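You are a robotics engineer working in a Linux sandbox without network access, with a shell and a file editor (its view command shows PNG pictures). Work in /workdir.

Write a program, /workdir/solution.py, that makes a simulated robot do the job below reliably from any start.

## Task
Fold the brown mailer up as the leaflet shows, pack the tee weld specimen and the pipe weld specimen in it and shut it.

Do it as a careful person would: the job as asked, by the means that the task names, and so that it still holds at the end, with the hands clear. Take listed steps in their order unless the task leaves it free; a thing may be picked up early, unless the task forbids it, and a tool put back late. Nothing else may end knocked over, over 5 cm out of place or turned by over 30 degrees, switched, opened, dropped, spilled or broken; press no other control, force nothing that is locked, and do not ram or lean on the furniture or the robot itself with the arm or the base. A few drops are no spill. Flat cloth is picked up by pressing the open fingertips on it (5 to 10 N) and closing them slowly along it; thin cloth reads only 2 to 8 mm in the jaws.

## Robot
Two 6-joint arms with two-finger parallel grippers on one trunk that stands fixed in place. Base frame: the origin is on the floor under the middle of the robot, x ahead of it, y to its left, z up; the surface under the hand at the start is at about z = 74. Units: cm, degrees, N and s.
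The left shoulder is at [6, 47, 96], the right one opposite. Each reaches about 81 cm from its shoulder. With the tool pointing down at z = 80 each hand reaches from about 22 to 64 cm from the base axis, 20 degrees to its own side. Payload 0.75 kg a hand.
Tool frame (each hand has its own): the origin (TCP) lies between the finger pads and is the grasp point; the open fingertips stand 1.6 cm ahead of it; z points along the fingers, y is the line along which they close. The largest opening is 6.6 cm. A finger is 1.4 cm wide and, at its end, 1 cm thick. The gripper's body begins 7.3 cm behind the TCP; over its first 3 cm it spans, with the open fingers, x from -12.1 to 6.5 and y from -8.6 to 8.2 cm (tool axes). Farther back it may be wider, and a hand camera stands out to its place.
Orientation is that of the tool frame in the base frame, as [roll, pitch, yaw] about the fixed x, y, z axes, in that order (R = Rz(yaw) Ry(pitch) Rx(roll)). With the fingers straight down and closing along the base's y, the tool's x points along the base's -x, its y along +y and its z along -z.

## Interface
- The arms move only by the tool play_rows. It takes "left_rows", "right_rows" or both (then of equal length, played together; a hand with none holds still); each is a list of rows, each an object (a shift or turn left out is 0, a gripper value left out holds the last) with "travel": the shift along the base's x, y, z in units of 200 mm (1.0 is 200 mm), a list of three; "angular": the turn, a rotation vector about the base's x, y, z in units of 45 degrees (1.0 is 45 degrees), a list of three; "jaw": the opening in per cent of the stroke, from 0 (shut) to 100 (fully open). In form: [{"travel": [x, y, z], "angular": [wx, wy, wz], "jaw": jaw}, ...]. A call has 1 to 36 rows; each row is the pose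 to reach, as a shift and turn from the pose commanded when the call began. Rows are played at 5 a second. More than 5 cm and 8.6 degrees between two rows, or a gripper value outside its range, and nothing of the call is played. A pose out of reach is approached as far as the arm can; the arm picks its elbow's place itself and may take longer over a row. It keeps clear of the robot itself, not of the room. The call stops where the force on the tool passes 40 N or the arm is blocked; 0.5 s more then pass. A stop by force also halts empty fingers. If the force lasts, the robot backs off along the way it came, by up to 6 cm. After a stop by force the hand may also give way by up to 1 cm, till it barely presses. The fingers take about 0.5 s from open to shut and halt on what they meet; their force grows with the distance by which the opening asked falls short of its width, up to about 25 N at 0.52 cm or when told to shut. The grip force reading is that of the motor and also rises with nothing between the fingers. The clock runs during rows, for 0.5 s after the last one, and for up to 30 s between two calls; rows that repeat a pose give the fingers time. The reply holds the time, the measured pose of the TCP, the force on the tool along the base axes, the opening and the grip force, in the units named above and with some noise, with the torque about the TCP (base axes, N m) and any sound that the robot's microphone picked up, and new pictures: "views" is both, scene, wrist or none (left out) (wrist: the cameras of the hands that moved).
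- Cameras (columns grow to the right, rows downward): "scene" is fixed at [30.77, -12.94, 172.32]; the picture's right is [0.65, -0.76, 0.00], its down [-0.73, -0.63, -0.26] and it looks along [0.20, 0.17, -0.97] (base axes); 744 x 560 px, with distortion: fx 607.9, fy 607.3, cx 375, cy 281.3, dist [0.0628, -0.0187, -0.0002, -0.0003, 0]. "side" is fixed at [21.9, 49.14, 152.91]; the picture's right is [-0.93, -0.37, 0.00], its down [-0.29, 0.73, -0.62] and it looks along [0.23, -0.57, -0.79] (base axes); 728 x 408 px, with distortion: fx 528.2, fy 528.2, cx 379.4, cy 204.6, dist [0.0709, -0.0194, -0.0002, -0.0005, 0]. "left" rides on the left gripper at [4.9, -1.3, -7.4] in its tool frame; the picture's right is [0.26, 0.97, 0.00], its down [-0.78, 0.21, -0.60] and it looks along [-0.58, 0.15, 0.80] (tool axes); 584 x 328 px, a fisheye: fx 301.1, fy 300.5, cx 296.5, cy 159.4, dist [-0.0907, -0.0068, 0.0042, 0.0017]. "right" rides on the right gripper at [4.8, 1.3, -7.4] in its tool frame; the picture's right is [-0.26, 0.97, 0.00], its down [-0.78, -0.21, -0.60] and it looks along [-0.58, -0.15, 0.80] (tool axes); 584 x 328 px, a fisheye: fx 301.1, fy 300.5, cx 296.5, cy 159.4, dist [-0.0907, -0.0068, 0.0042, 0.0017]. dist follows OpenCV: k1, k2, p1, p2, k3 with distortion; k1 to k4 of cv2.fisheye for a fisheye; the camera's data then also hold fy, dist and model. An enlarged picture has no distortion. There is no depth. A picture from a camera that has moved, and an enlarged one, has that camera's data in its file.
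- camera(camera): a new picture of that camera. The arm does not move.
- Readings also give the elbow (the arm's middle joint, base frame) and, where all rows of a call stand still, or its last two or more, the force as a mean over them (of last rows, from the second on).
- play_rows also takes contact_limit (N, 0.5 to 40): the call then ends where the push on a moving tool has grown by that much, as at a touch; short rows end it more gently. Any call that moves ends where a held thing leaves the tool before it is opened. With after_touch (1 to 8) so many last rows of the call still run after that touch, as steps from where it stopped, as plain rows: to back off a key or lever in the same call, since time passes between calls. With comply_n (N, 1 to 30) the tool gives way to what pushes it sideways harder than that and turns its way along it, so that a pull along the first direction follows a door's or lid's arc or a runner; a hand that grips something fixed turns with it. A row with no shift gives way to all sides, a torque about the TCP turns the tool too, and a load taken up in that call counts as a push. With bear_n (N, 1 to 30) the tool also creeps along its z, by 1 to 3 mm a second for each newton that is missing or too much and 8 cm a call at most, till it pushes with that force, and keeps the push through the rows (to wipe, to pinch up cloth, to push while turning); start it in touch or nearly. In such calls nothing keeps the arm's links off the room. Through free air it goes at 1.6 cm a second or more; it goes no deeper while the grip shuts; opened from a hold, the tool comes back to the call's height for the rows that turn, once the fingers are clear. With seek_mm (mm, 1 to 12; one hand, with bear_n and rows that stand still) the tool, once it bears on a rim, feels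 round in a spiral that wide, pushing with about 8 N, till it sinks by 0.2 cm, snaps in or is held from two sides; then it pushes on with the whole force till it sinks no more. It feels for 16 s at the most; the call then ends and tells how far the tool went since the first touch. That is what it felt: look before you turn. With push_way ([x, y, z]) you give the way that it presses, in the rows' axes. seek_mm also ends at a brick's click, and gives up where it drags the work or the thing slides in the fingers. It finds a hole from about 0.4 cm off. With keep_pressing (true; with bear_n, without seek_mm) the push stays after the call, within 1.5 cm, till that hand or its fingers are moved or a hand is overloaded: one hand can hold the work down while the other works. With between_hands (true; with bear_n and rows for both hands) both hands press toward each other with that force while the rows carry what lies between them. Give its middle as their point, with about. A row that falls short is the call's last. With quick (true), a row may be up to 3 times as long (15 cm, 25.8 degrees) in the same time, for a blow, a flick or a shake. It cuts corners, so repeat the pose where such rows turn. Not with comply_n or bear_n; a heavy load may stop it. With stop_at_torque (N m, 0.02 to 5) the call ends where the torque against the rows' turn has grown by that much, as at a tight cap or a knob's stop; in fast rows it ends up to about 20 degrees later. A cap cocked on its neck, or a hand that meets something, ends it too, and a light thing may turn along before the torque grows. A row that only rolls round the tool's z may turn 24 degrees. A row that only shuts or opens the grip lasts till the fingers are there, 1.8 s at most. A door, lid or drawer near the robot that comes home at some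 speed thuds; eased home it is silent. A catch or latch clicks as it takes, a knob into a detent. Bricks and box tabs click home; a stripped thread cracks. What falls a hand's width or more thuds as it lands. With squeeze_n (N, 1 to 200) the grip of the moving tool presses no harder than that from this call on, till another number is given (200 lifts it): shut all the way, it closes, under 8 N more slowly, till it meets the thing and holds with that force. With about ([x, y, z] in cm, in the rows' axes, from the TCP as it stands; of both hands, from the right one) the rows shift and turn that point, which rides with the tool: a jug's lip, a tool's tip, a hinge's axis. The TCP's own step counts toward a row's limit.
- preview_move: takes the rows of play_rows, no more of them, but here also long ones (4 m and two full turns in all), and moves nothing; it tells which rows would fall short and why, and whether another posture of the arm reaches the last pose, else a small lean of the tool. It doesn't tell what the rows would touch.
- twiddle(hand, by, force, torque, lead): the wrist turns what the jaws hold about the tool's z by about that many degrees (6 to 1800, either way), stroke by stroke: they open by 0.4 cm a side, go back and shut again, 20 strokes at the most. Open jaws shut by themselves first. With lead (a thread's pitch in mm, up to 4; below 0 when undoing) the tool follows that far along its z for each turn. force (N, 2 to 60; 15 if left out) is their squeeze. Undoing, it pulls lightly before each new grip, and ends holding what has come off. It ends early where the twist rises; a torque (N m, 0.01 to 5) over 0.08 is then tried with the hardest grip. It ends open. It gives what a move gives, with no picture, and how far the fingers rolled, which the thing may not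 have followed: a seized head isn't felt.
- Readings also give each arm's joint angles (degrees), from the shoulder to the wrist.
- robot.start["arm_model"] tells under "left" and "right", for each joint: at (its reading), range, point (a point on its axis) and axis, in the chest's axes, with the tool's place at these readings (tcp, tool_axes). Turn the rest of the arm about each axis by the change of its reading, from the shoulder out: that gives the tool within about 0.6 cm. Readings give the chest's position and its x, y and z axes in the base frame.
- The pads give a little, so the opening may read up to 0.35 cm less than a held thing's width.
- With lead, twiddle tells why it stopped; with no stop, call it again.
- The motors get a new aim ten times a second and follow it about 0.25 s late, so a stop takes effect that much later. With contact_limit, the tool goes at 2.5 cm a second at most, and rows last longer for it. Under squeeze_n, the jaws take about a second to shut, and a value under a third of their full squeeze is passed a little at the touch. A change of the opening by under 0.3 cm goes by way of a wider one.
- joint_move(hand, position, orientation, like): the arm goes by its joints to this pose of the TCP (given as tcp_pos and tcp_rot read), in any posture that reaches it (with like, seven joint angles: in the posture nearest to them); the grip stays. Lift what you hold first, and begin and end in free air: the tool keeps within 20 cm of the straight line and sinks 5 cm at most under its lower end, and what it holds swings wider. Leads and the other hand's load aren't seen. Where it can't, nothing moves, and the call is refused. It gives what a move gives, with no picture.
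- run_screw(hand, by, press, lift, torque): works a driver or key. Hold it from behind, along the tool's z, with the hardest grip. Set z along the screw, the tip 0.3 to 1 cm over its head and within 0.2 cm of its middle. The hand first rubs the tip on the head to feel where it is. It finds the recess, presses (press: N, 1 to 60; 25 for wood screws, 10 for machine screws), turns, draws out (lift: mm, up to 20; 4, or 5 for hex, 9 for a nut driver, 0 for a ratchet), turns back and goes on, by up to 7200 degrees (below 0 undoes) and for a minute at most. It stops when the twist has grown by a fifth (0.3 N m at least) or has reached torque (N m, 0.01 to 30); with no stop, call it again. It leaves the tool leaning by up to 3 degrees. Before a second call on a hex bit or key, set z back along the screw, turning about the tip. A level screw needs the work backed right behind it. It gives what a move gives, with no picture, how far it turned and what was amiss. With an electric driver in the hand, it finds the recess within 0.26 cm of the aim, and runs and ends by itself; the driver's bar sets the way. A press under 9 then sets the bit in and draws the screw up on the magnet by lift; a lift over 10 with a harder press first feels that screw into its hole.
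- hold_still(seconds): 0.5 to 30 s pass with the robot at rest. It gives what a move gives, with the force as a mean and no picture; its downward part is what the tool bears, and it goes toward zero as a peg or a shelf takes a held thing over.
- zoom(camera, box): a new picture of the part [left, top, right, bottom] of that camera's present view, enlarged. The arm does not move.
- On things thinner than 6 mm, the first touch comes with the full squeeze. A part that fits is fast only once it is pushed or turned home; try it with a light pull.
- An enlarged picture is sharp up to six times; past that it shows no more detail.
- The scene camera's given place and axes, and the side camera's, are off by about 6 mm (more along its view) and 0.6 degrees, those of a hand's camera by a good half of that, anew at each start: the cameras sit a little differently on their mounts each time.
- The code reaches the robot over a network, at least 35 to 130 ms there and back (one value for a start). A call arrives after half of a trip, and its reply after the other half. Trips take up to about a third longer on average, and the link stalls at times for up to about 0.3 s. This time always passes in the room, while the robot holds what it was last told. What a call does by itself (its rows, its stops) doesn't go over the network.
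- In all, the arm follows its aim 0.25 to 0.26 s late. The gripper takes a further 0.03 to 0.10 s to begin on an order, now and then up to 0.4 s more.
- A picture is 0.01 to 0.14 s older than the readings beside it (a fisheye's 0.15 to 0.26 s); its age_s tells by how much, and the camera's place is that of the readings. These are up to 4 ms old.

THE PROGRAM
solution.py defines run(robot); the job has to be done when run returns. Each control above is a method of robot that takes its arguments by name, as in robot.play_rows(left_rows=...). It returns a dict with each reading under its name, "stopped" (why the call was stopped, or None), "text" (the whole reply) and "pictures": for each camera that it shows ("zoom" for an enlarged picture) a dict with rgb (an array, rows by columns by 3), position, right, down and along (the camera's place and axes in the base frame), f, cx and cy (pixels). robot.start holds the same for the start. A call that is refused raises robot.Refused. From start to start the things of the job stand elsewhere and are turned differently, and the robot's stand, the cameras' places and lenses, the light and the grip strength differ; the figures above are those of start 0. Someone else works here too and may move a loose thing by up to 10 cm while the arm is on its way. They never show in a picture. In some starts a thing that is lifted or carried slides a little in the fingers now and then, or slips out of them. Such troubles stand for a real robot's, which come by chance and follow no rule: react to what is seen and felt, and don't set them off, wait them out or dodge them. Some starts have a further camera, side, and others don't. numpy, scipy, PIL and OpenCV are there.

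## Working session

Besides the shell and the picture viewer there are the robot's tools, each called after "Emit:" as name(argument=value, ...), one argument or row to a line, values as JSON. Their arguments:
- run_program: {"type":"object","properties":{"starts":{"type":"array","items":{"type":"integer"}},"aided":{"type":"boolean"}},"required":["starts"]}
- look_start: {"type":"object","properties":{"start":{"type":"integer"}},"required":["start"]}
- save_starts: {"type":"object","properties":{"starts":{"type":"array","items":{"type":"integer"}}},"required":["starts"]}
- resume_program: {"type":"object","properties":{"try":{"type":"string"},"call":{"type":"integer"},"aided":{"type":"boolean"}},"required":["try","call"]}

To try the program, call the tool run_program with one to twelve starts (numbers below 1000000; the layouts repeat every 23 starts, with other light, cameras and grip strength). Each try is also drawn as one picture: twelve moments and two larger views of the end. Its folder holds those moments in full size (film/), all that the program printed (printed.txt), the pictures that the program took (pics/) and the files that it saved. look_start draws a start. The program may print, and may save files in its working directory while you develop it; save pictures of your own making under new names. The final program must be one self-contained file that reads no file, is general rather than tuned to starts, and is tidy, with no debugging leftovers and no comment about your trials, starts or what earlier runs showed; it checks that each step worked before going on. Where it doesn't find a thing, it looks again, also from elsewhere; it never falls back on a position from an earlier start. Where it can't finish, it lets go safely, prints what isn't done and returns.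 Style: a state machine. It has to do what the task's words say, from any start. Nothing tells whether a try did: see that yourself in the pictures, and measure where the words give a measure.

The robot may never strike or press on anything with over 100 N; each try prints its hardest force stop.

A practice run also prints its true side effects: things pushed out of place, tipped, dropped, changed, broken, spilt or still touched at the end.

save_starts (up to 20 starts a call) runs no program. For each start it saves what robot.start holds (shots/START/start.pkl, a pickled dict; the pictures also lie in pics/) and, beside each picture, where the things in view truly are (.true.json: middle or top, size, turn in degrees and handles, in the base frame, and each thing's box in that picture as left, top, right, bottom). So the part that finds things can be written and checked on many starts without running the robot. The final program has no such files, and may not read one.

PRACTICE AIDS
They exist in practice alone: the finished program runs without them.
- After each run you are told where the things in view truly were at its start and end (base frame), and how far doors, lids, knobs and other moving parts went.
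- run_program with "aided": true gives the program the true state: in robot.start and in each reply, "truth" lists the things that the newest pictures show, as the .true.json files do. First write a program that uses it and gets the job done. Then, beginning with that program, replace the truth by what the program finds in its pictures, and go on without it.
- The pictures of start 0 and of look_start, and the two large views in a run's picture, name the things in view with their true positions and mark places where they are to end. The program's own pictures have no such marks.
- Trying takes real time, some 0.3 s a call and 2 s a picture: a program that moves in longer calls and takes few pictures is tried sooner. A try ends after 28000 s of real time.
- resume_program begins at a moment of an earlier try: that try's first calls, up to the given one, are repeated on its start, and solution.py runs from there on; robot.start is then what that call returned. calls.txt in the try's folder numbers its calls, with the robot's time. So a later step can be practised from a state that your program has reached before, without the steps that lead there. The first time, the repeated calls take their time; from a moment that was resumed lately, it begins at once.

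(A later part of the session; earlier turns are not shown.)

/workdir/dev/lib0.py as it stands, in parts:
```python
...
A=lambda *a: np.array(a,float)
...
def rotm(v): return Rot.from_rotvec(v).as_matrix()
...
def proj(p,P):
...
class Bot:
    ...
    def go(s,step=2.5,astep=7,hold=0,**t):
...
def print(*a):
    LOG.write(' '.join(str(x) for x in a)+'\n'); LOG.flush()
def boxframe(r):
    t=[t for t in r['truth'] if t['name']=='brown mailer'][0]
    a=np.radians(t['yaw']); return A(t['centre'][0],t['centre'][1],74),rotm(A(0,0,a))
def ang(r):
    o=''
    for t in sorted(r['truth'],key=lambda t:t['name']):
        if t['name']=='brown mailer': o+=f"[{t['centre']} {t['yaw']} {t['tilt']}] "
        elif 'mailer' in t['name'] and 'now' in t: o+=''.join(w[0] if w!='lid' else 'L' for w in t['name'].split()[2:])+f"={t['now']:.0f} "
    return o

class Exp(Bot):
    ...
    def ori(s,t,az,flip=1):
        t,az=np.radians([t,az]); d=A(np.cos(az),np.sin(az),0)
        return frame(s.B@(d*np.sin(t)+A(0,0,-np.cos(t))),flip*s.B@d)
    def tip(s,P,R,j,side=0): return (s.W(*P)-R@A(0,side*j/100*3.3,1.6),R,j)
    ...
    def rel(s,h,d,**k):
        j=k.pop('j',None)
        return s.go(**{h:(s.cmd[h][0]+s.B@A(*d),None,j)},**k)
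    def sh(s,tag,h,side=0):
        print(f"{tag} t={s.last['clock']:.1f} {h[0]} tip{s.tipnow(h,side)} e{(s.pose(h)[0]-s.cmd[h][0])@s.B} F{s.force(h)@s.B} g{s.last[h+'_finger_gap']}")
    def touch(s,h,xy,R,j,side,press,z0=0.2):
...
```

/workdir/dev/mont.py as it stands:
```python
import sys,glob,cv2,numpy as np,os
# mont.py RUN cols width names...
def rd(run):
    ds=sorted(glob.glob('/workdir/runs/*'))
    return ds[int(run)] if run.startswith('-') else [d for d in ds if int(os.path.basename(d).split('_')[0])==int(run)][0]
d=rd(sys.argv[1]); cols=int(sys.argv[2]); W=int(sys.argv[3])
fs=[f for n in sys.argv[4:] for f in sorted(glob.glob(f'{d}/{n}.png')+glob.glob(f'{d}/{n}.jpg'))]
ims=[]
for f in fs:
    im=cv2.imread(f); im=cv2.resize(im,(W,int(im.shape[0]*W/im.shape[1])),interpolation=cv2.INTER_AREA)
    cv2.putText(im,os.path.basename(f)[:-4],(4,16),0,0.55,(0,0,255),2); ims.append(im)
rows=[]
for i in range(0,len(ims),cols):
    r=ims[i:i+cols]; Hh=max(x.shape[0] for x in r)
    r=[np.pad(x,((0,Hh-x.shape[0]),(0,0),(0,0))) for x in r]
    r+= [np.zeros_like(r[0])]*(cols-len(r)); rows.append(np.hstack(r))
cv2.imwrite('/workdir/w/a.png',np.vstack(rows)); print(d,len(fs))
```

Emit:
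run_program(
  starts=[0],
  aided=true,
)

```text
start 0: the program ran to its end; ended at 38 s after 53 calls; force stops 1, the hardest at 40 N; side effects: none; picture: runs/010_start0/film.png
truly, at the start (base frame, cm): brown mailer middle [35.8, 0.3, 74.1], turned -89.0 degrees; tee weld specimen middle [47.6, -25.2, 74.8], turned -33.0 degrees; brown mailer inside top [36.2, 0.3, 74.3], turned -89.0 degrees; pipe weld specimen middle [61.1, 22.3, 74.8], turned 99.0 degrees; brown mailer right wall top middle [36.1, -15.3, 74.1], turned to -0.0 degrees (shut 90.0, open 0.0); brown mailer right outer wall middle [36.1, -12.0, 74.1], turned to -0.0 degrees (shut 90.0, open 0.0); brown mailer right front ear middle [28.1, -11.1, 74.1], turned to -0.0 degrees (shut 90.0, open 0.0); brown mailer right inner wall middle [36.2, -18.5, 74.1], turned to 0.0 degrees (shut 90.0, open 0.0); brown mailer left wall top middle [35.5, 15.8, 74.1], turned to -0.0 degrees (shut 90.0, open 0.0); brown mailer left outer wall middle [35.6, 12.6, 74.1], turned to -0.0 degrees (shut 90.0, open 0.0); brown mailer right back ear middle [44.0, -10.8, 74.1], turned to 0.0 degrees (shut 90.0, open 0.0); brown mailer left front ear middle [27.7, 11.3, 74.1], turned to -0.0 degrees (shut 90.0, open 0.0); brown mailer left inner wall middle [35.5, 19.0, 74.1], turned to -0.0 degrees (shut 90.0, open 0.0); brown mailer front wall middle [27.8, 0.1, 74.1], turned to -0.0 degrees (shut 90.0, open 0.0); brown mailer left back ear middle [43.6, 11.7, 74.1], turned to 0.0 degrees (shut 90.0, open 0.0); brown mailer back wall middle [44.0, 0.4, 74.1], turned to -0.0 degrees (shut 90.0, open 0.0)
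truly, at the end (base frame, cm): brown mailer middle [36.4, 0.0, 74.2], turned -88.0 degrees; tee weld specimen middle [47.6, -25.2, 74.8], turned -33.0 degrees; brown mailer inside top [36.8, 0.0, 74.3], turned -88.0 degrees; pipe weld specimen middle [61.1, 22.3, 74.8], turned 99.0 degrees; brown mailer right inner wall middle [36.9, -18.8, 74.2], turned to 0.1 degrees (shut 90.0, open 0.0); brown mailer right wall top middle [36.8, -15.6, 74.2], turned to 0.1 degrees (shut 90.0, open 0.0); brown mailer left outer wall middle [36.0, 12.3, 74.2], turned to 0.3 degrees (shut 90.0, open 0.0); brown mailer front wall middle [28.3, -0.2, 74.2], turned to 0.1 degrees (shut 90.0, open 0.0); brown mailer right outer wall middle [36.7, -12.3, 74.2], turned to 0.2 degrees (shut 90.0, open 0.0); brown mailer left front ear middle [28.1, 11.0, 74.2], turned to 0.0 degrees (shut 90.0, open 0.0); brown mailer back wall middle [44.5, 0.2, 74.2], turned to 0.0 degrees (shut 90.0, open 0.0); brown mailer left back ear middle [44.0, 11.5, 74.2], turned to 0.0 degrees (shut 90.0, open 0.0); brown mailer left wall top middle [35.9, 15.6, 74.2], turned to -0.0 degrees (shut 90.0, open 0.0); brown mailer right back ear middle [44.6, -11.0, 74.2], turned to 0.2 degrees (shut 90.0, open 0.0); brown mailer left inner wall middle [35.9, 18.8, 74.2], turned to -0.0 degrees (shut 90.0, open 0.0); brown mailer right front ear middle [28.7, -11.5, 74.2], turned to 0.2 degrees (shut 90.0, open 0.0)
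truly, parts that move: brown mailer right wall top turns from 90 (shut) to 0 (open) degrees: -0 at the start, -0 to 0.1 on the way, 0.1 at the end; brown mailer right outer wall turns from 90 (shut) to 0 (open) degrees: -0 at the start, -0 to 0.2 on the way, 0.2 at the end; brown mailer right front ear turns from 90 (shut) to 0 (open) degrees: -0 at the start, -0 to 0.2 on the way, 0.2 at the end; brown mailer right inner wall turns from 90 (shut) to 0 (open) degrees: 0 at the start, 0 to 0.1 on the way, 0.1 at the end; brown mailer left wall top turns from 90 (shut) to 0 (open) degrees: -0 at the start, -0 to -0 on the way, -0 at the end; brown mailer left outer wall turns from 90 (shut) to 0 (open) degrees: -0 at the start, -0 to 0.3 on the way, 0.3 at the end; brown mailer right back ear turns from 90 (shut) to 0 (open) degrees: 0 at the start, 0 to 0.2 on the way, 0.2 at the end; brown mailer left front ear turns from 90 (shut) to 0 (open) degrees: -0 at the start, -0 to -0 on the way, 0 at the end
```

```bash
cd /workdir; d=$(ls -d runs/* | tail -1); cat $d/log.txt; rm $d/pics/000*; python3 dev/mont.py -1 4 400  'pics/*_right' 'pics/*zoom'
```

```text
press t=7.9 l tip[-4.27 -0.04  0.31] e[-0.29 -0.06  0.91] F[-6.58 -4.69 14.6 ] g0.0
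touch t=11.6 r tip[22.65  2.26  0.49] e[ 0.14 -0.16  0.46] F[ 3.23 -4.16  9.1 ] g6.5
a [[36.1, -0.1, 74.1] -89.0 0] bw=0 fw=0 lbe=0 lfe=0 liw=-0 low=0 lwt=-0 rbe=0 rfe=0 riw=-0 row=0 rwt=-0 
close80 t=12.9 r tip[22.17  2.12  0.56] e[ 0.15 -0.34  0.21] F[ 1.74 -3.43  2.7 ] g5.31
0.1
c [[36.1, -0.1, 74.1] -89.0 0] bw=0 fw=0 lbe=0 lfe=0 liw=-0 low=0 lwt=-0 rbe=0 rfe=0 riw=-0 row=0 rwt=-0 
close60 t=14.2 r tip[21.57  2.2   0.89] e[ 0.15 -0.29  0.19] F[ 2.46 -2.14  1.6 ] g3.9
0.0
c [[36.1, -0.1, 74.1] -89.0 0] bw=0 fw=0 lbe=0 lfe=0 liw=-0 low=0 lwt=-0 rbe=0 rfe=0 riw=-0 row=0 rwt=-0 
close40 t=15.5 r tip[20.99  2.19  1.23] e[ 0.13 -0.31  0.2 ] F[ 2.2  -5.74  2.4 ] g2.61
0.0
c [[36.1, -0.1, 74.1] -89.0 0] bw=0 fw=0 lbe=0 lfe=0 liw=-0 low=0 lwt=-0 rbe=0 rfe=0 riw=-0 row=0 rwt=-0 
up t=16.9 r tip[20.98  1.85  1.86] e[ 0.4  -0.61 -0.67] F[-1.57  1.73 -7.6 ] g2.61
u [[36.1, -0.1, 74.1] -89.0 0] bw=0 fw=0 lbe=0 lfe=0 liw=-0 low=0 lwt=-0 rbe=0 rfe=0 riw=-0 row=0 rwt=-0 
up t=18.4 r tip[20.69  1.82  3.28] e[ 0.41 -0.63 -0.75] F[ 0.4  -0.21 -7.2 ] g2.61
u [[36.1, -0.1, 74.1] -89.0 0] bw=0 fw=0 lbe=0 lfe=0 liw=-0 low=0 lwt=-0 rbe=0 rfe=0 riw=-0 row=0 rwt=-0 
r [[36.0, 0.0, 74.1] -89.0 0] bw=0 fw=0 lbe=0 lfe=0 liw=-0 low=0 lwt=-0 rbe=0 rfe=0 riw=-0 row=0 rwt=-0 
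press t=25.6 l tip[-4.22 -0.03  0.29] e[-0.24 -0.05  0.91] F[-6.3  -5.79 13.8 ] g0.0
touch t=30.2 r tip[22.9   2.17  0.16] e[ 0.31 -0.3   0.47] F[ 3.71 -5.27 10.4 ] g6.61
a [[36.2, -0.4, 74.1] -89.0 0] bw=0 fw=0 lbe=0 lfe=0 liw=-0 low=0 lwt=-0 rbe=0 rfe=0 riw=0 row=0 rwt=0 
close80 t=31.3 r tip[22.26  2.18  0.2 ] e[ 0.31 -0.31  0.39] F[ 2.04 -3.44  4.2 ] g5.3
0.1
c [[36.3, -0.4, 74.1] -89.0 0] bw=0 fw=0 lbe=0 lfe=0 liw=-0 low=0 lwt=-0 rbe=0 rfe=0 riw=0 row=0 rwt=0 
close60 t=32.5 r tip[21.97  2.39  0.22] e[ 0.64 -0.09  0.3 ] F[ 2.68 -0.95  4.  ] g4.05
1.4
c [[36.3, -0.4, 74.1] -89.0 0] bw=0 fw=0 lbe=0 lfe=0 liw=-0 low=0 lwt=-0 rbe=0 rfe=0 riw=0 row=0 rwt=0 
STOP stopped in row 1 (left hand): the force on the tool passed its limit at 40 N (the readings are from after the stop); the commanded pose is now the measured one | stopped in row 1 (left hand): the force on the tool passed its limit at 40 N (the readings are from after the stop); the commanded pose is now the measured one
close40 t=33.5 r tip[21.65  2.57  0.24] e[0. 0. 0.] F[ 1.08 -1.32 -1.  ] g2.66
0.4
c [[36.4, 0.0, 74.2] -88.0 0] bw=0 fw=0 lbe=0 lfe=0 liw=-0 low=0 lwt=-0 rbe=0 rfe=0 riw=0 row=0 rwt=0 
up t=34.9 r tip[21.65  2.08  0.92] e[ 0.29 -0.45 -0.83] F[ 0.51  0.49 -6.9 ] g2.66
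u [[36.4, 0.0, 74.2] -88.0 0] bw=0 fw=0 lbe=0 lfe=0 liw=-0 low=0 lwt=-0 rbe=0 rfe=0 riw=0 row=0 rwt=0 
up t=36.4 r tip[21.33  2.27  2.46] e[ 0.27 -0.26 -0.79] F[ 0.01  0.7  -7.6 ] g2.66
u [[36.4, 0.0, 74.2] -88.0 0] bw=0 fw=0 lbe=0 lfe=0 liw=-0 low=0 lwt=-0 rbe=0 rfe=0 riw=0 row=0 rwt=0 
r [[36.4, 0.0, 74.2] -88.0 0] bw=0 fw=0 lbe=0 lfe=0 liw=-0 low=0 lwt=-0 rbe=0 rfe=0 riw=0 row=0 rwt=0 
/workdir/runs/010_start0 18
```

View /workdir/w/a.png

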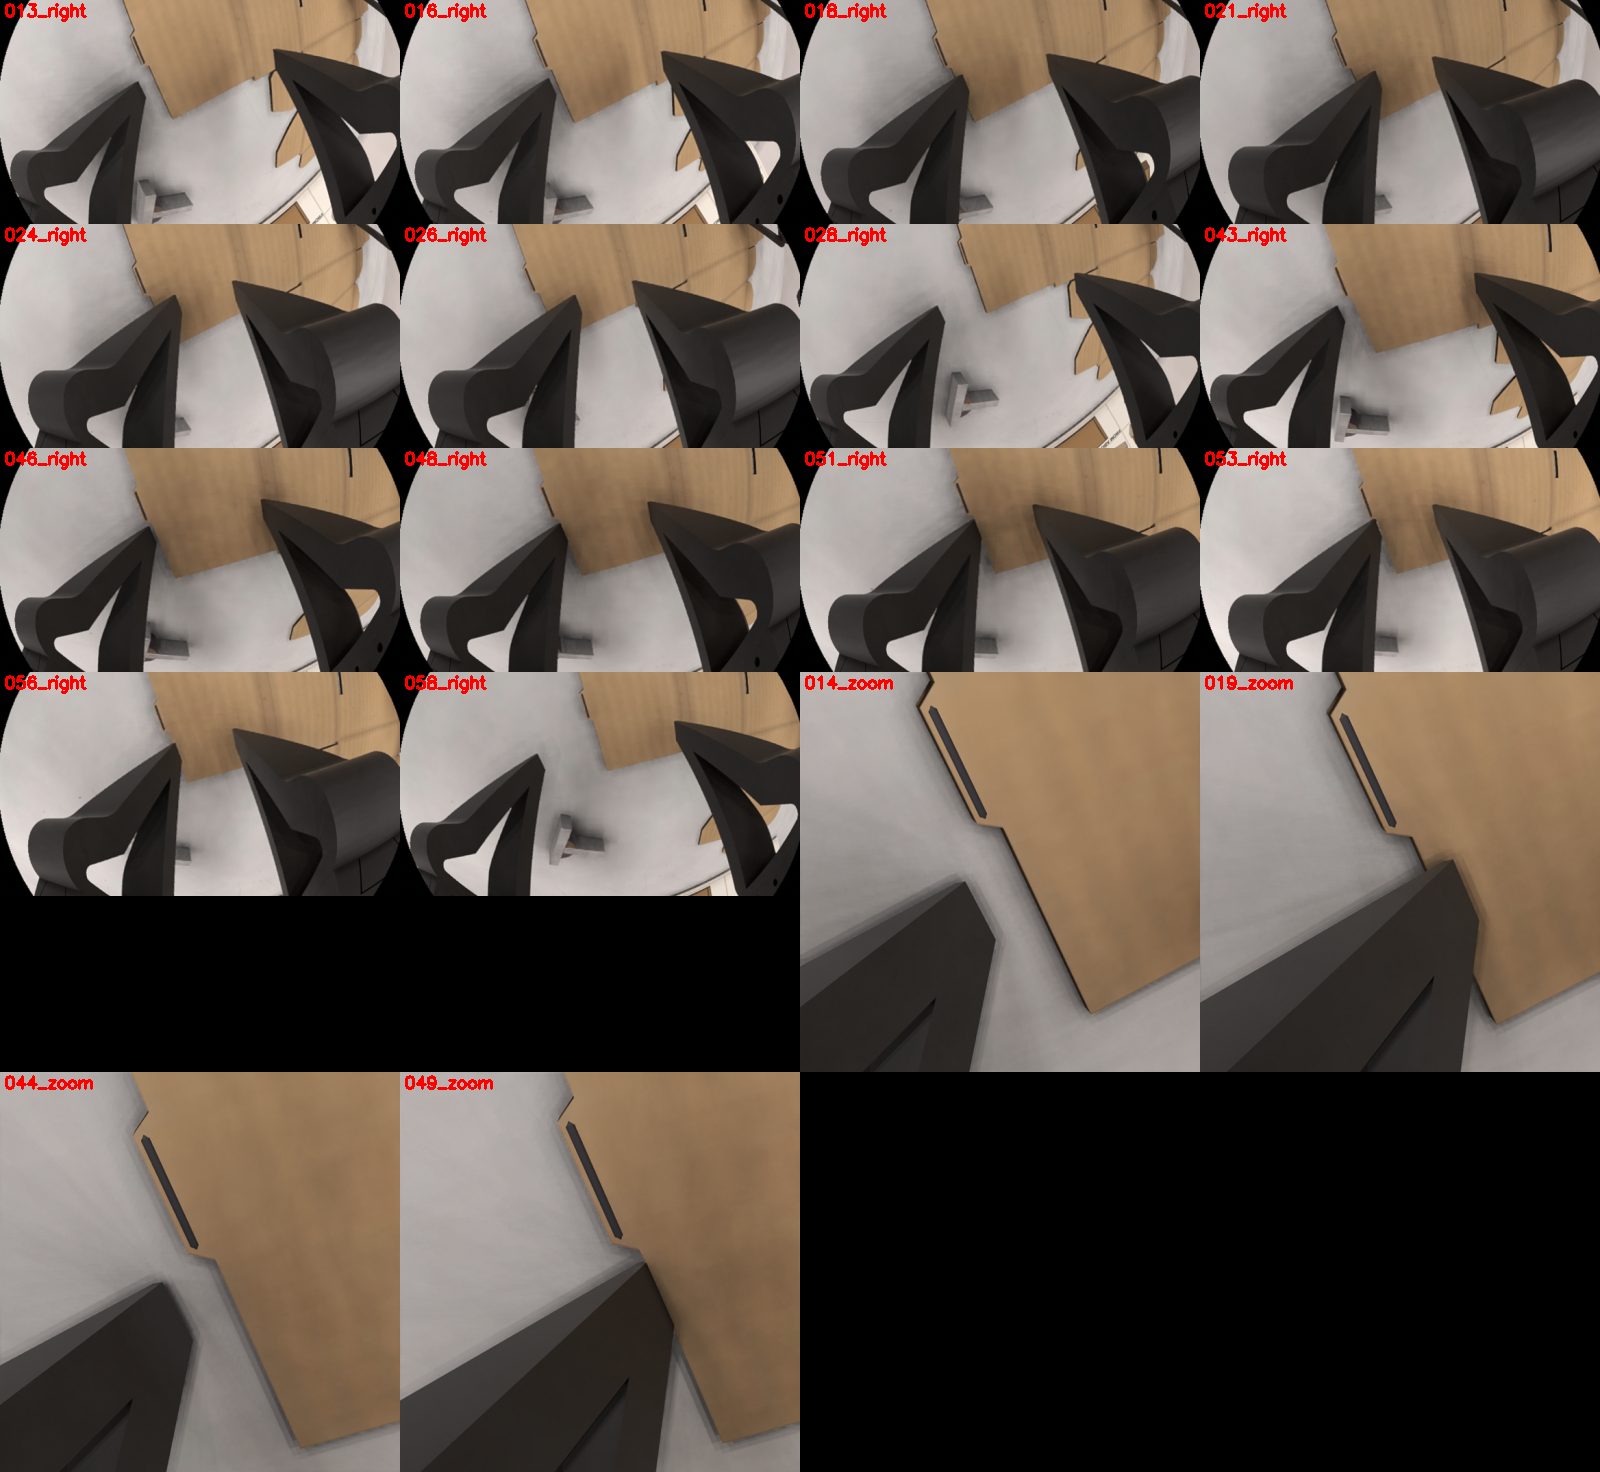

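```bash
cd /workdir; cat > dev/e2.py <<'E'
def run(robot):
    b=Exp(robot)
    RL=b.ori(0,0,-1)
    def look(tag,z=False):
        r=robot.camera(camera='right'); print(tag,ang(r))
    for t,sq in ((8,2),(8,4)):
        RR=b.ori(t,180)
        b.go(left=b.tip((-4,0,3),RL,40),right=b.tip((23,2.5,4),RR,100,-1),hold=2)
        b.touch('left',(-4,0),RL,40,0,0.7); b.sh('press','left')
        b.touch('right',(22.8,2.5),RR,100,-1,0.45); b.sh('touch','right',-1)
        b.go(right=(None,None,0),hold=6,squeeze_n=sq); b.sh(f'close','right',-1); print(b.last['right_gripper_force']); b.sh('   ','left'); look('c')
        for i in range(3):
            b.rel('right',(-0.3,0,1.5),step=0.4); b.sh('up','right',-1);print(b.last['right_gripper_force']); look('u')
        b.go(right=b.tip((25,2.5,3),RR,100,-1),left=b.tip((-4,0,3),RL,40)); look('r')
        b.c,b.B=boxframe(robot.camera(camera='scene'))
E
cat dev/lib0.py dev/e2.py > solution.py
```

```text
(no output)
```

Emit:
run_program(
  starts=[0],
  aided=true,
)

```text
start 0: the program ran to its end; ended at 50 s after 45 calls; force stops 0; side effects: none; picture: runs/011_start0/film.png
truly, at the start (base frame, cm): brown mailer middle [35.8, 0.3, 74.1], turned -89.0 degrees; tee weld specimen middle [47.6, -25.2, 74.8], turned -33.0 degrees; brown mailer inside top [36.2, 0.3, 74.3], turned -89.0 degrees; pipe weld specimen middle [61.1, 22.3, 74.8], turned 99.0 degrees; brown mailer right wall top middle [36.1, -15.3, 74.1], turned to -0.0 degrees (shut 90.0, open 0.0); brown mailer right outer wall middle [36.1, -12.0, 74.1], turned to -0.0 degrees (shut 90.0, open 0.0); brown mailer right front ear middle [28.1, -11.1, 74.1], turned to -0.0 degrees (shut 90.0, open 0.0); brown mailer right inner wall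 middle [36.2, -18.5, 74.1], turned to 0.0 degrees (shut 90.0, open 0.0); brown mailer left wall top middle [35.5, 15.8, 74.1], turned to -0.0 degrees (shut 90.0, open 0.0); brown mailer left outer wall middle [35.6, 12.6, 74.1], turned to -0.0 degrees (shut 90.0, open 0.0); brown mailer right back ear middle [44.0, -10.8, 74.1], turned to 0.0 degrees (shut 90.0, open 0.0); brown mailer left front ear middle [27.7, 11.3, 74.1], turned to -0.0 degrees (shut 90.0, open 0.0); brown mailer left inner wall middle [35.5, 19.0, 74.1], turned to -0.0 degrees (shut 90.0, open 0.0); brown mailer front wall middle [27.8, 0.1, 74.1], turned to -0.0 degrees (shut 90.0, open 0.0); brown mailer left back ear middle [43.6, 11.7, 74.1], turned to 0.0 degrees (shut 90.0, open 0.0); brown mailer back wall middle [44.0, 0.4, 74.1], turned to -0.0 degrees (shut 90.0, open 0.0)
truly, at the end (base frame, cm): brown mailer middle [36.1, 0.2, 74.2], turned -88.0 degrees; tee weld specimen middle [47.6, -25.2, 74.8], turned -33.0 degrees; brown mailer inside top [36.5, 0.2, 74.3], turned -88.0 degrees; pipe weld specimen middle [61.1, 22.3, 74.8], turned 99.0 degrees; brown mailer right inner wall middle [36.7, -18.5, 74.3], turned to 0.6 degrees (shut 90.0, open 0.0); brown mailer right wall top middle [36.6, -15.3, 74.2], turned to 0.6 degrees (shut 90.0, open 0.0); brown mailer left outer wall middle [35.7, 12.5, 74.2], turned to 0.1 degrees (shut 90.0, open 0.0); brown mailer front wall middle [28.0, 0.0, 74.2], turned to 0.0 degrees (shut 90.0, open 0.0); brown mailer left front ear middle [27.8, 11.2, 74.2], turned to 0.0 degrees (shut 90.0, open 0.0); brown mailer back wall middle [44.2, 0.5, 74.2], turned to 0.0 degrees (shut 90.0, open 0.0); brown mailer right outer wall middle [36.5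, -12.1, 74.2], turned to 0.5 degrees (shut 90.0, open 0.0); brown mailer left back ear middle [43.7, 11.7, 74.2], turned to 0.0 degrees (shut 90.0, open 0.0); brown mailer left wall top middle [35.6, 15.8, 74.2], turned to -0.0 degrees (shut 90.0, open 0.0); brown mailer right back ear middle [44.4, -10.7, 74.2], turned to 0.0 degrees (shut 90.0, open 0.0); brown mailer left inner wall middle [35.5, 19.0, 74.2], turned to -0.0 degrees (shut 90.0, open 0.0); brown mailer right front ear middle [28.5, -11.3, 74.2], turned to 0.0 degrees (shut 90.0, open 0.0)
truly, parts that move: brown mailer right wall top turns from 90 (shut) to 0 (open) degrees: -0 at the start, -0 to 0.6 on the way, 0.6 at the end; brown mailer right outer wall turns from 90 (shut) to 0 (open) degrees: -0 at the start, -0 to 0.6 on the way, 0.5 at the end; brown mailer right front ear turns from 90 (shut) to 0 (open) degrees: -0 at the start, -0 to -0 on the way, 0 at the end; brown mailer right inner wall turns from 90 (shut) to 0 (open) degrees: 0 at the start, 0 to 0.6 on the way, 0.6 at the end; brown mailer left wall top turns from 90 (shut) to 0 (open) degrees: -0 at the start, -0 to -0 on the way, -0 at the end; brown mailer left outer wall turns from 90 (shut) to 0 (open) degrees: -0 at the start, -0 to 0.1 on the way, 0.1 at the end; brown mailer right back ear turns from 90 (shut) to 0 (open) degrees: 0 at the start, 0 to 0 on the way, 0 at the end; brown mailer left front ear turns from 90 (shut) to 0 (open) degrees: -0 at the start, -0 to -0 on the way, 0 at the end
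```

```bash
cd /workdir; d=$(ls -d runs/* | tail -1); cat $d/log.txt; rm $d/pics/000*; python3 dev/mont.py -1 5 330  'pics/*_right' 
```

```text
press t=8.0 l tip[-4.3  -0.12  0.15] e[-0.31 -0.13  0.7 ] F[-3.43 -1.84 11.4 ] g2.65
touch t=12.4 r tip[22.84  2.4   0.15] e[ 0.05 -0.1   0.47] F[0.6  0.19 8.8 ] g6.61
close t=19.7 r tip[22.73  2.46  0.16] e[0.68 0.   0.35] F[ 3.67 -1.86  7.4 ] g5.09
1.5
    t=19.7 l tip[-4.27 -0.08  0.18] e[-0.28 -0.1   0.73] F[-2.73 -1.65 10.1 ] g2.65
c [[35.9, 0.2, 74.1] -89.0 0] bw=0 fw=0 lbe=0 lfe=0 liw=-0 low=0 lwt=-0 rbe=-0 rfe=0 riw=-0 row=0 rwt=-0 
up t=21.7 r tip[21.32  1.88  0.8 ] e[ 0.48 -0.58 -0.65] F[-3.78  6.67 -6.4 ] g3.21
0.0
u [[35.9, 0.2, 74.1] -89.0 0] bw=0 fw=0 lbe=0 lfe=0 liw=-0 low=0 lwt=-0 rbe=-0 rfe=0 riw=-0 row=0 rwt=-0 
up t=23.1 r tip[19.97  1.78  2.26] e[ 0.47 -0.68 -0.83] F[-2.65  2.95 -6.8 ] g1.12
0.2
u [[35.9, 0.2, 74.1] -89.0 0] bw=0 fw=0 lbe=0 lfe=0 liw=-0 low=0 lwt=-0 rbe=-0 rfe=0 riw=-0 row=0 rwt=-0 
up t=24.6 r tip[19.17  1.8   3.83] e[ 0.52 -0.67 -0.83] F[ 0.69 -0.71 -7.2 ] g0.01
4.5
u [[35.9, 0.2, 74.1] -89.0 0] bw=0 fw=0 lbe=0 lfe=0 liw=-0 low=0 lwt=-0 rbe=-0 rfe=0 riw=-0 row=0 rwt=-0 
r [[35.9, 0.2, 74.2] -89.0 0] bw=-0 fw=0 lbe=0 lfe=0 liw=-0 low=0 lwt=-0 rbe=0 rfe=0 riw=-0 row=0 rwt=-0 
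press t=31.5 l tip[-4.26 -0.14  0.16] e[-0.27 -0.16  0.7 ] F[-4.77 -4.02 11.7 ] g2.61
touch t=36.7 r tip[23.07  2.21  0.15] e[ 0.29 -0.27  0.49] F[ 2.86 -2.45 12.5 ] g6.6
close t=43.5 r tip[21.66  2.73  0.19] e[1.19 0.24 0.18] F[ 5.75 -3.2   2.6 ] g1.9
2.6
    t=43.5 l tip[-4.26 -0.03  0.18] e[-0.27 -0.05  0.72] F[-4.24 -2.13 11.5 ] g2.68
c [[36.0, 0.1, 74.1] -88.0 0] bw=0 fw=0 lbe=0 lfe=0 liw=-0 low=0 lwt=-0 rbe=0 rfe=0 riw=0 row=-0 rwt=0 
up t=45.6 r tip[19.78  1.82  1.02] e[ 0.53 -0.66 -0.62] F[-1.97  1.73 -6.3 ] g0.0
9.2
u [[36.1, 0.2, 74.1] -88.0 0] bw=0 fw=0 lbe=0 lfe=0 liw=-0 low=0 lwt=-0 rbe=0 rfe=0 riw=1 row=1 rwt=1 
up t=47.0 r tip[19.56  1.78  2.33] e[ 0.61 -0.69 -0.81] F[ 0.1  0.1 -7.5] g0.0
9.1
u [[36.1, 0.2, 74.1] -88.0 0] bw=0 fw=0 lbe=0 lfe=0 liw=-0 low=0 lwt=-0 rbe=0 rfe=0 riw=1 row=1 rwt=1 
up t=48.5 r tip[19.31  1.85  3.8 ] e[ 0.66 -0.62 -0.84] F[ 0.13  2.   -7.  ] g0.0
9.5
u [[36.1, 0.2, 74.1] -88.0 0] bw=0 fw=0 lbe=0 lfe=0 liw=-0 low=0 lwt=-0 rbe=0 rfe=0 riw=1 row=1 rwt=1 
r [[36.1, 0.2, 74.2] -88.0 0] bw=0 fw=0 lbe=0 lfe=0 liw=-0 low=0 lwt=-0 rbe=0 rfe=0 riw=1 row=0 rwt=1 
/workdir/runs/011_start0 10
```

View /workdir/w/a.png

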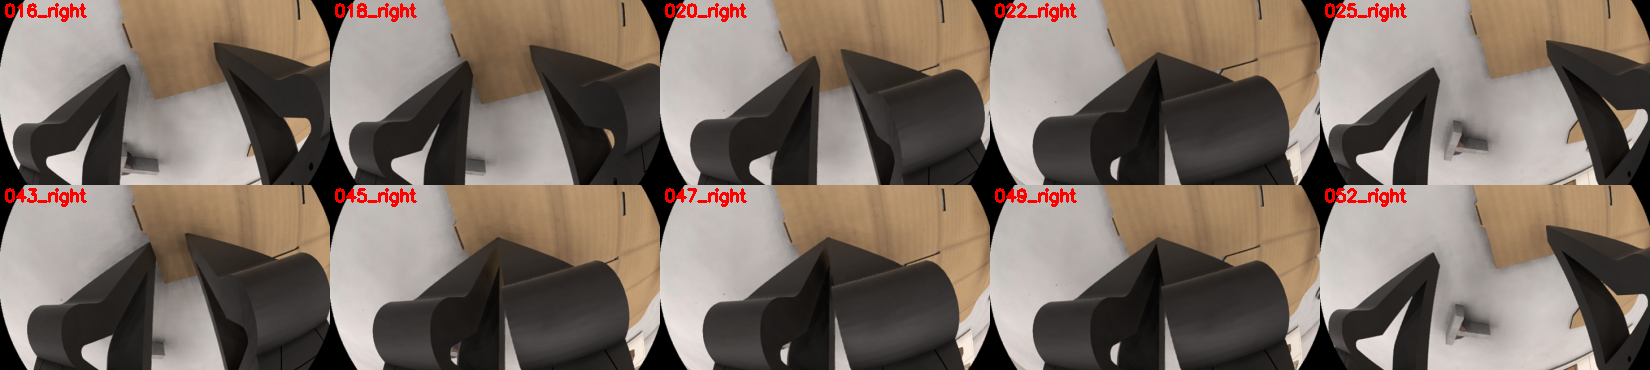

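```bash
cd /workdir; cat > /tmp/r.py <<'E'
import numpy as np, cv2, json, sys
exec(open('dev/lib0.py').read().split('class Bot')[0])
d='runs/003_start18/pics/'
def load(n):
    p=json.load(open(d+n+'.json')); p={k:(np.array(v) if isinstance(v,list) else v) for k,v in p.items()}; p['rgb']=cv2.imread(d+n+'.png'); return p
S=40
xs=np.arange(-24,24,1/S); ys=np.arange(28,-13,-1/S)
X,Y=np.meshgrid(xs,ys)
def rect(c,yaw,names):
    B=rotm(A(0,0,np.radians(yaw)))
    P=np.stack([X,Y,0*X+0.17],-1)@B.T+c
    out=np.zeros(X.shape+(3,),np.uint8)
    for n in names:
        p=load(n); uv=proj(p,P).astype(np.float32)
        im=cv2.remap(p['rgb'],uv[...,0],uv[...,1],cv2.INTER_CUBIC)
        ok=(uv[...,0]>3)&(uv[...,0]<740)&(uv[...,1]>3)&(uv[...,1]<560)
        out[ok]=im[ok]
    return out
names=['005_zoom','006_zoom','007_zoom','008_zoom']
out=rect(A(37.6,-4.7,74),-118,names)
m=((out[...,2].astype(int)-out[...,0])>12).astype(np.uint8)
n,l,st,_=cv2.connectedComponentsWithStats(m); m=(l==l[int(28*S),int(24*S)]).astype(np.float32)
# symmetry axis
best=[]
from scipy.optimize import minimize
def warp(q):
    M=cv2.getRotationMatrix2D((24*S,28*S),q[1],1); M[0,2]+=q[0]*S; return M
def cost(q):
    w=cv2.warpAffine(m,warp(q),m.shape[::-1]); w=w[:,1:]; return np.abs(w-w[:,::-1]).mean()
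r=minimize(cost,[0.3,0.3],method='Nelder-Mead'); print(r.x,r.fun)
out=cv2.warpAffine(out,warp(r.x),m.shape[::-1],flags=cv2.INTER_CUBIC)
g=out[...,1].astype(float)
col=g[:,24*S-200:24*S+200].mean(1); col=col-cv2.GaussianBlur(col[:,None],(1,41),0)[:,0]
from scipy.signal import find_peaks
print('y creases',ys[find_peaks(-col,height=1.5,distance=10)[0]])
row=g[28*S-150:28*S-60].mean(0); row=row-cv2.GaussianBlur(row[:,None],(1,41),0)[:,0]
print('x creases',xs[find_peaks(-row,height=1.0,distance=10)[0]])
cv2.imwrite('w/rect.png',out)
m=((out[...,2].astype(int)-out[...,0])>14).astype(np.uint8)
n,l,st,_=cv2.connectedComponentsWithStats(m); m=(l==l[int(28*S),int(24*S)]).astype(np.uint8)
cs,_=cv2.findContours(m,cv2.RETR_LIST,cv2.CHAIN_APPROX_NONE)
for c in cs:
    if len(c)>100:
        a=cv2.approxPolyDP(c,2.2,True)[:,0]; print(' '.join(f'({xs[i]:.2f},{ys[j]:.2f})' for i,j in a))
cv2.imwrite('w/a.png',cv2.convertScaleAbs(out[:,900:],alpha=1.5))
E
python3 /tmp/r.py
```

```text
[ 1.97 -0.8 ] 0.002726186765357852
y creases [ 25.73  20.4   10.48   4.55  -5.75 -11.7 ]
x creases [-22.03 -21.75 -20.8  -17.78 -17.03 -15.98 -15.33 -14.38 -13.58 -12.8  -11.25 -10.4   -9.65  -9.35  -8.08  -6.4   -3.38  -2.65  -1.88  -1.05   1.3    2.77   3.65   5.82
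   6.7    8.15   9.42  10.35  11.82  12.57  14.92  15.3   16.    18.45  19.92  21.7 ]
(21.85,0.15) (21.92,0.10) (21.87,-1.35) (21.80,-1.30)
(-8.90,0.50) (-8.55,0.50) (-8.48,0.43) (-8.48,-1.55) (-8.58,-1.72) (-8.95,-1.67) (-8.98,0.20)
(8.90,0.53) (9.00,0.20) (8.97,-1.65) (8.62,-1.72) (8.50,-1.65) (8.50,0.45)
(-21.75,3.93) (-21.75,0.45) (-22.03,0.20) (-22.03,0.05) (-21.90,0.05) (-21.93,-1.30) (-21.98,-1.35) (-22.03,-1.27) (-22.03,-1.42) (-21.75,-1.72) (-21.75,-5.17) (-15.50,-5.47) (-15.38,-5.60) (-15.35,-5.90) (-10.03,-5.92) (-9.48,-5.77) (-9.15,-5.85) (-9.10,-6.05) (-9.18,-6.12) (-13.40,-6.12) (-13.83,-6.55) (-13.80,-9.90) (-11.30,-11.32) (-9.25,-11.45) (-9.08,-11.65) (-1.30,-11.67) (-1.10,-11.62) (-0.98,-11.17) (-0.55,-10.72) (-0.10,-10.57) (0.57,-10.72) (0.97,-11.12) (1.15,-11.65) (9.12,-11.65) (9.17,-11.47) (11.30,-11.30) (13.80,-9.85) (13.82,-6.52) (13.35,-6.07) (9.27,-6.12) (9.12,-6.00) (9.20,-5.82) (9.55,-5.77) (9.95,-5.90) (15.35,-5.90) (15.42,-5.85) (15.42,-5.52) (15.67,-5.45) (21.70,-5.12) (21.70,-1.60) (22.00,-1.32) (22.00,0.15) (21.72,0.38) (21.67,0.70) (21.67,3.95) (15.60,4.25) (15.42,4.30) (15.42,4.63) (15.32,4.70) (10.00,4.70) (9.50,4.55) (9.15,4.68) (9.20,4.90) (13.40,4.90) (13.80,5.30) (13.77,8.68) (11.32,10.08) (9.27,10.23) (9.05,10.53) (8.45,10.53) (8.35,10.65) (8.45,10.80) (9.10,10.88) (9.95,11.23) (10.47,11.60) (11.62,12.68) (12.50,13.80) (13.22,14.98) (13.22,17.90) (12.85,18.13) (8.40,19.78) (8.35,20.38) (8.22,20.50) (7.87,20.50) (7.80,20.58) (7.80,23.55) (7.62,24.35) (7.10,25.10) (6.55,25.48) (5.65,25.70) (-5.63,25.73) (-6.35,25.58) (-7.00,25.18) (-7.63,24.28) (-7.75,23.60) (-7.75,20.60) (-7.83,20.53) (-8.15,20.53) (-8.28,20.40) (-8.30,19.83) (-13.25,18.00) (-13.25,15.00) (-12.43,13.70) (-11.68,12.75) (-10.58,11.70) (-9.88,11.23) (-9.10,10.90) (-8.38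,10.80) (-8.28,10.63) (-8.40,10.53) (-8.98,10.53) (-9.25,10.23) (-11.30,10.10) (-13.75,8.70) (-13.83,8.40) (-13.80,5.33) (-13.38,4.90) (-9.15,4.90) (-9.08,4.70) (-9.40,4.55) (-9.98,4.70) (-15.33,4.68) (-15.38,4.38) (-15.50,4.25) (-17.55,4.20)
```

View /workdir/w/a.png

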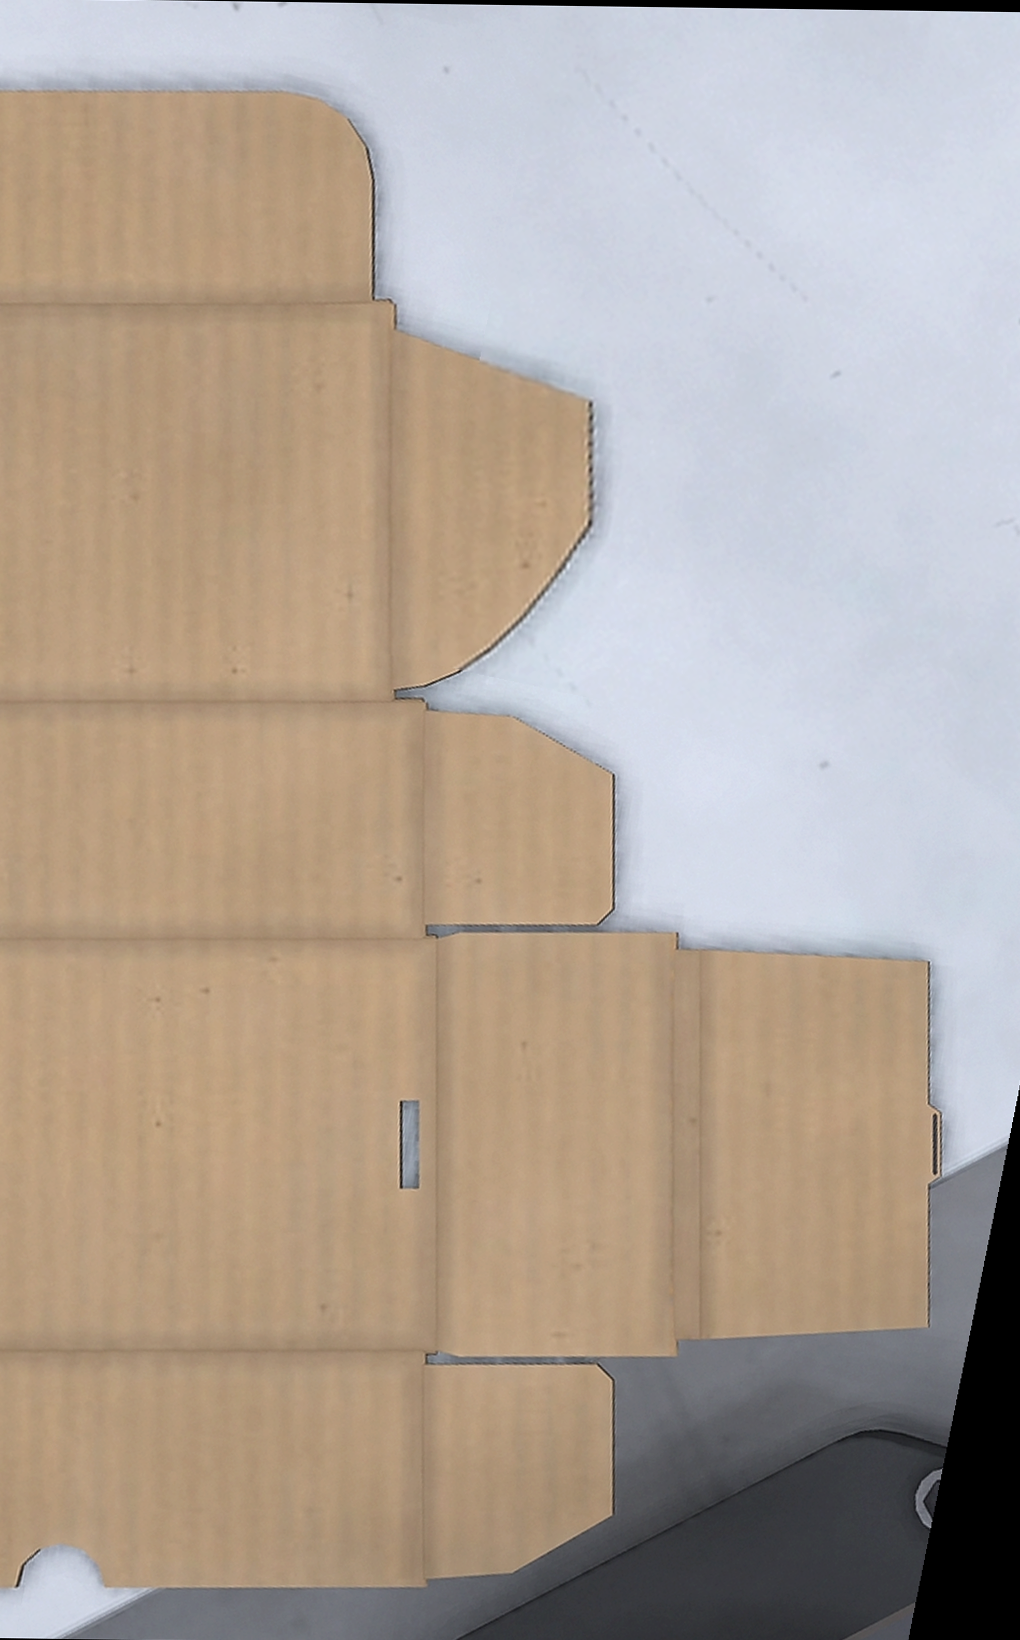

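```bash
cd /workdir; cat > dev/e2.py <<'E'
def run(robot):
    b=Exp(robot)
    RL=b.ori(0,0,-1)
    def look(tag,z=False):
        r=robot.camera(camera='right'); print(tag,ang(r))
    for t,mode in ((-3,'jaw'),(3,'arm'),(12,'arm')):
        RR=b.ori(t,180); print('----',t,mode)
        b.go(left=b.tip((-4,0,3),RL,40),right=b.tip((23,2.5,4),RR,0,-1),hold=2)
        b.touch('left',(-4,0),RL,40,0,0.7)
        b.touch('right',(22.7,2.5),RR,0,1,0.4 if mode=='jaw' else 0.3); b.sh('touch','right',1)
        if mode=='jaw':
            b.go(right=(None,None,25)); b.go(right=(None,None,50))
        else:
            b.rel('right',(-1.6,0,0),step=0.3)
        b.sh(f'push','right',1); b.sh('   ','left'); look('c')
        for d in ((-0.6,0,1.5),(-0.4,0,1.5)):
            b.rel('right',d,step=0.25); b.sh('up','right',1); look('u')
        b.go(right=b.tip((25,2.5,3),RR,0,-1),left=b.tip((-4,0,3),RL,40)); look('r')
        b.c,b.B=boxframe(b.r.camera(camera='left'))
E
cat dev/lib0.py dev/e2.py > solution.py
```

```text
(no output)
```

Emit:
run_program(
  starts=[0],
  aided=true,
)

```text
start 0: the program ran to its end; ended at 57 s after 64 calls; force stops 0; side effects: none; picture: runs/012_start0/film.png
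truly, at the start (base frame, cm): brown mailer middle [35.8, 0.3, 74.1], turned -89.0 degrees; tee weld specimen middle [47.6, -25.2, 74.8], turned -33.0 degrees; brown mailer inside top [36.2, 0.3, 74.3], turned -89.0 degrees; pipe weld specimen middle [61.1, 22.3, 74.8], turned 99.0 degrees; brown mailer right wall top middle [36.1, -15.3, 74.1], turned to -0.0 degrees (shut 90.0, open 0.0); brown mailer right outer wall middle [36.1, -12.0, 74.1], turned to -0.0 degrees (shut 90.0, open 0.0); brown mailer right front ear middle [28.1, -11.1, 74.1], turned to -0.0 degrees (shut 90.0, open 0.0); brown mailer right inner wall middle [36.2, -18.5, 74.1], turned to 0.0 degrees (shut 90.0, open 0.0); brown mailer left wall top middle [35.5, 15.8, 74.1], turned to -0.0 degrees (shut 90.0, open 0.0); brown mailer left outer wall middle [35.6, 12.6, 74.1], turned to -0.0 degrees (shut 90.0, open 0.0); brown mailer right back ear middle [44.0, -10.8, 74.1], turned to 0.0 degrees (shut 90.0, open 0.0); brown mailer left front ear middle [27.7, 11.3, 74.1], turned to -0.0 degrees (shut 90.0, open 0.0); brown mailer left inner wall middle [35.5, 19.0, 74.1], turned to -0.0 degrees (shut 90.0, open 0.0); brown mailer front wall middle [27.8, 0.1, 74.1], turned to -0.0 degrees (shut 90.0, open 0.0); brown mailer left back ear middle [43.6, 11.7, 74.1], turned to 0.0 degrees (shut 90.0, open 0.0); brown mailer back wall middle [44.0, 0.4, 74.1], turned to -0.0 degrees (shut 90.0, open 0.0)
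truly, at the end (base frame, cm): brown mailer middle [36.0, 0.3, 74.2], turned -88.0 degrees; tee weld specimen middle [47.6, -25.2, 74.8], turned -33.0 degrees; brown mailer inside top [36.4, 0.3, 74.3], turned -88.0 degrees; pipe weld specimen middle [61.1, 22.3, 74.8], turned 99.0 degrees; brown mailer right inner wall middle [36.6, -18.4, 74.2], turned to -0.0 degrees (shut 90.0, open 0.0); brown mailer left outer wall middle [35.6, 12.6, 74.2], turned to 0.0 degrees (shut 90.0, open 0.0); brown mailer front wall middle [27.9, 0.1, 74.2], turned to 0.0 degrees (shut 90.0, open 0.0); brown mailer back wall middle [44.1, 0.6, 74.2], turned to 0.0 degrees (shut 90.0, open 0.0); brown mailer left front ear middle [27.7, 11.3, 74.2], turned to 0.0 degrees (shut 90.0, open 0.0); brown mailer right wall top middle [36.5, -15.2, 74.2], turned to -0.0 degrees (shut 90.0, open 0.0); brown mailer left back ear middle [43.6, 11.8, 74.2], turned to 0.0 degrees (shut 90.0, open 0.0); brown mailer left wall top middle [35.5, 15.9, 74.2], turned to -0.0 degrees (shut 90.0, open 0.0); brown mailer right outer wall middle [36.4, -12.0, 74.2], turned to 0.0 degrees (shut 90.0, open 0.0); brown mailer left inner wall middle [35.4, 19.1, 74.2], turned to -0.0 degrees (shut 90.0, open 0.0); brown mailer right back ear middle [44.3, -10.7, 74.2], turned to -0.0 degrees (shut 90.0, open 0.0); brown mailer lid middle [52.1, 0.8, 74.2], turned to -0.0 degrees (shut 90.0, open 0.0)
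truly, parts that move: brown mailer right wall top turns from 90 (shut) to 0 (open) degrees: -0 at the start, -0 to 6.3 on the way, -0 at the end; brown mailer right outer wall turns from 90 (shut) to 0 (open) degrees: -0 at the start, -0 to 2.6 on the way, 0 at the end; brown mailer right front ear turns from 90 (shut) to 0 (open) degrees: -0 at the start, -0 to -0 on the way, 0 at the end; brown mailer right inner wall turns from 90 (shut) to 0 (open) degrees: 0 at the start, 0 to 6.2 on the way, -0 at the end; brown mailer left wall top turns from 90 (shut) to 0 (open) degrees: -0 at the start, -0 to -0 on the way, -0 at the end; brown mailer left outer wall turns from 90 (shut) to 0 (open) degrees: -0 at the start, -0 to -0 on the way, 0 at the end; brown mailer right back ear turns from 90 (shut) to 0 (open) degrees: 0 at the start, 0 to 0 on the way, -0 at the end; brown mailer left front ear turns from 90 (shut) to 0 (open) degrees: -0 at the start, -0 to -0 on the way, 0 at the end
```

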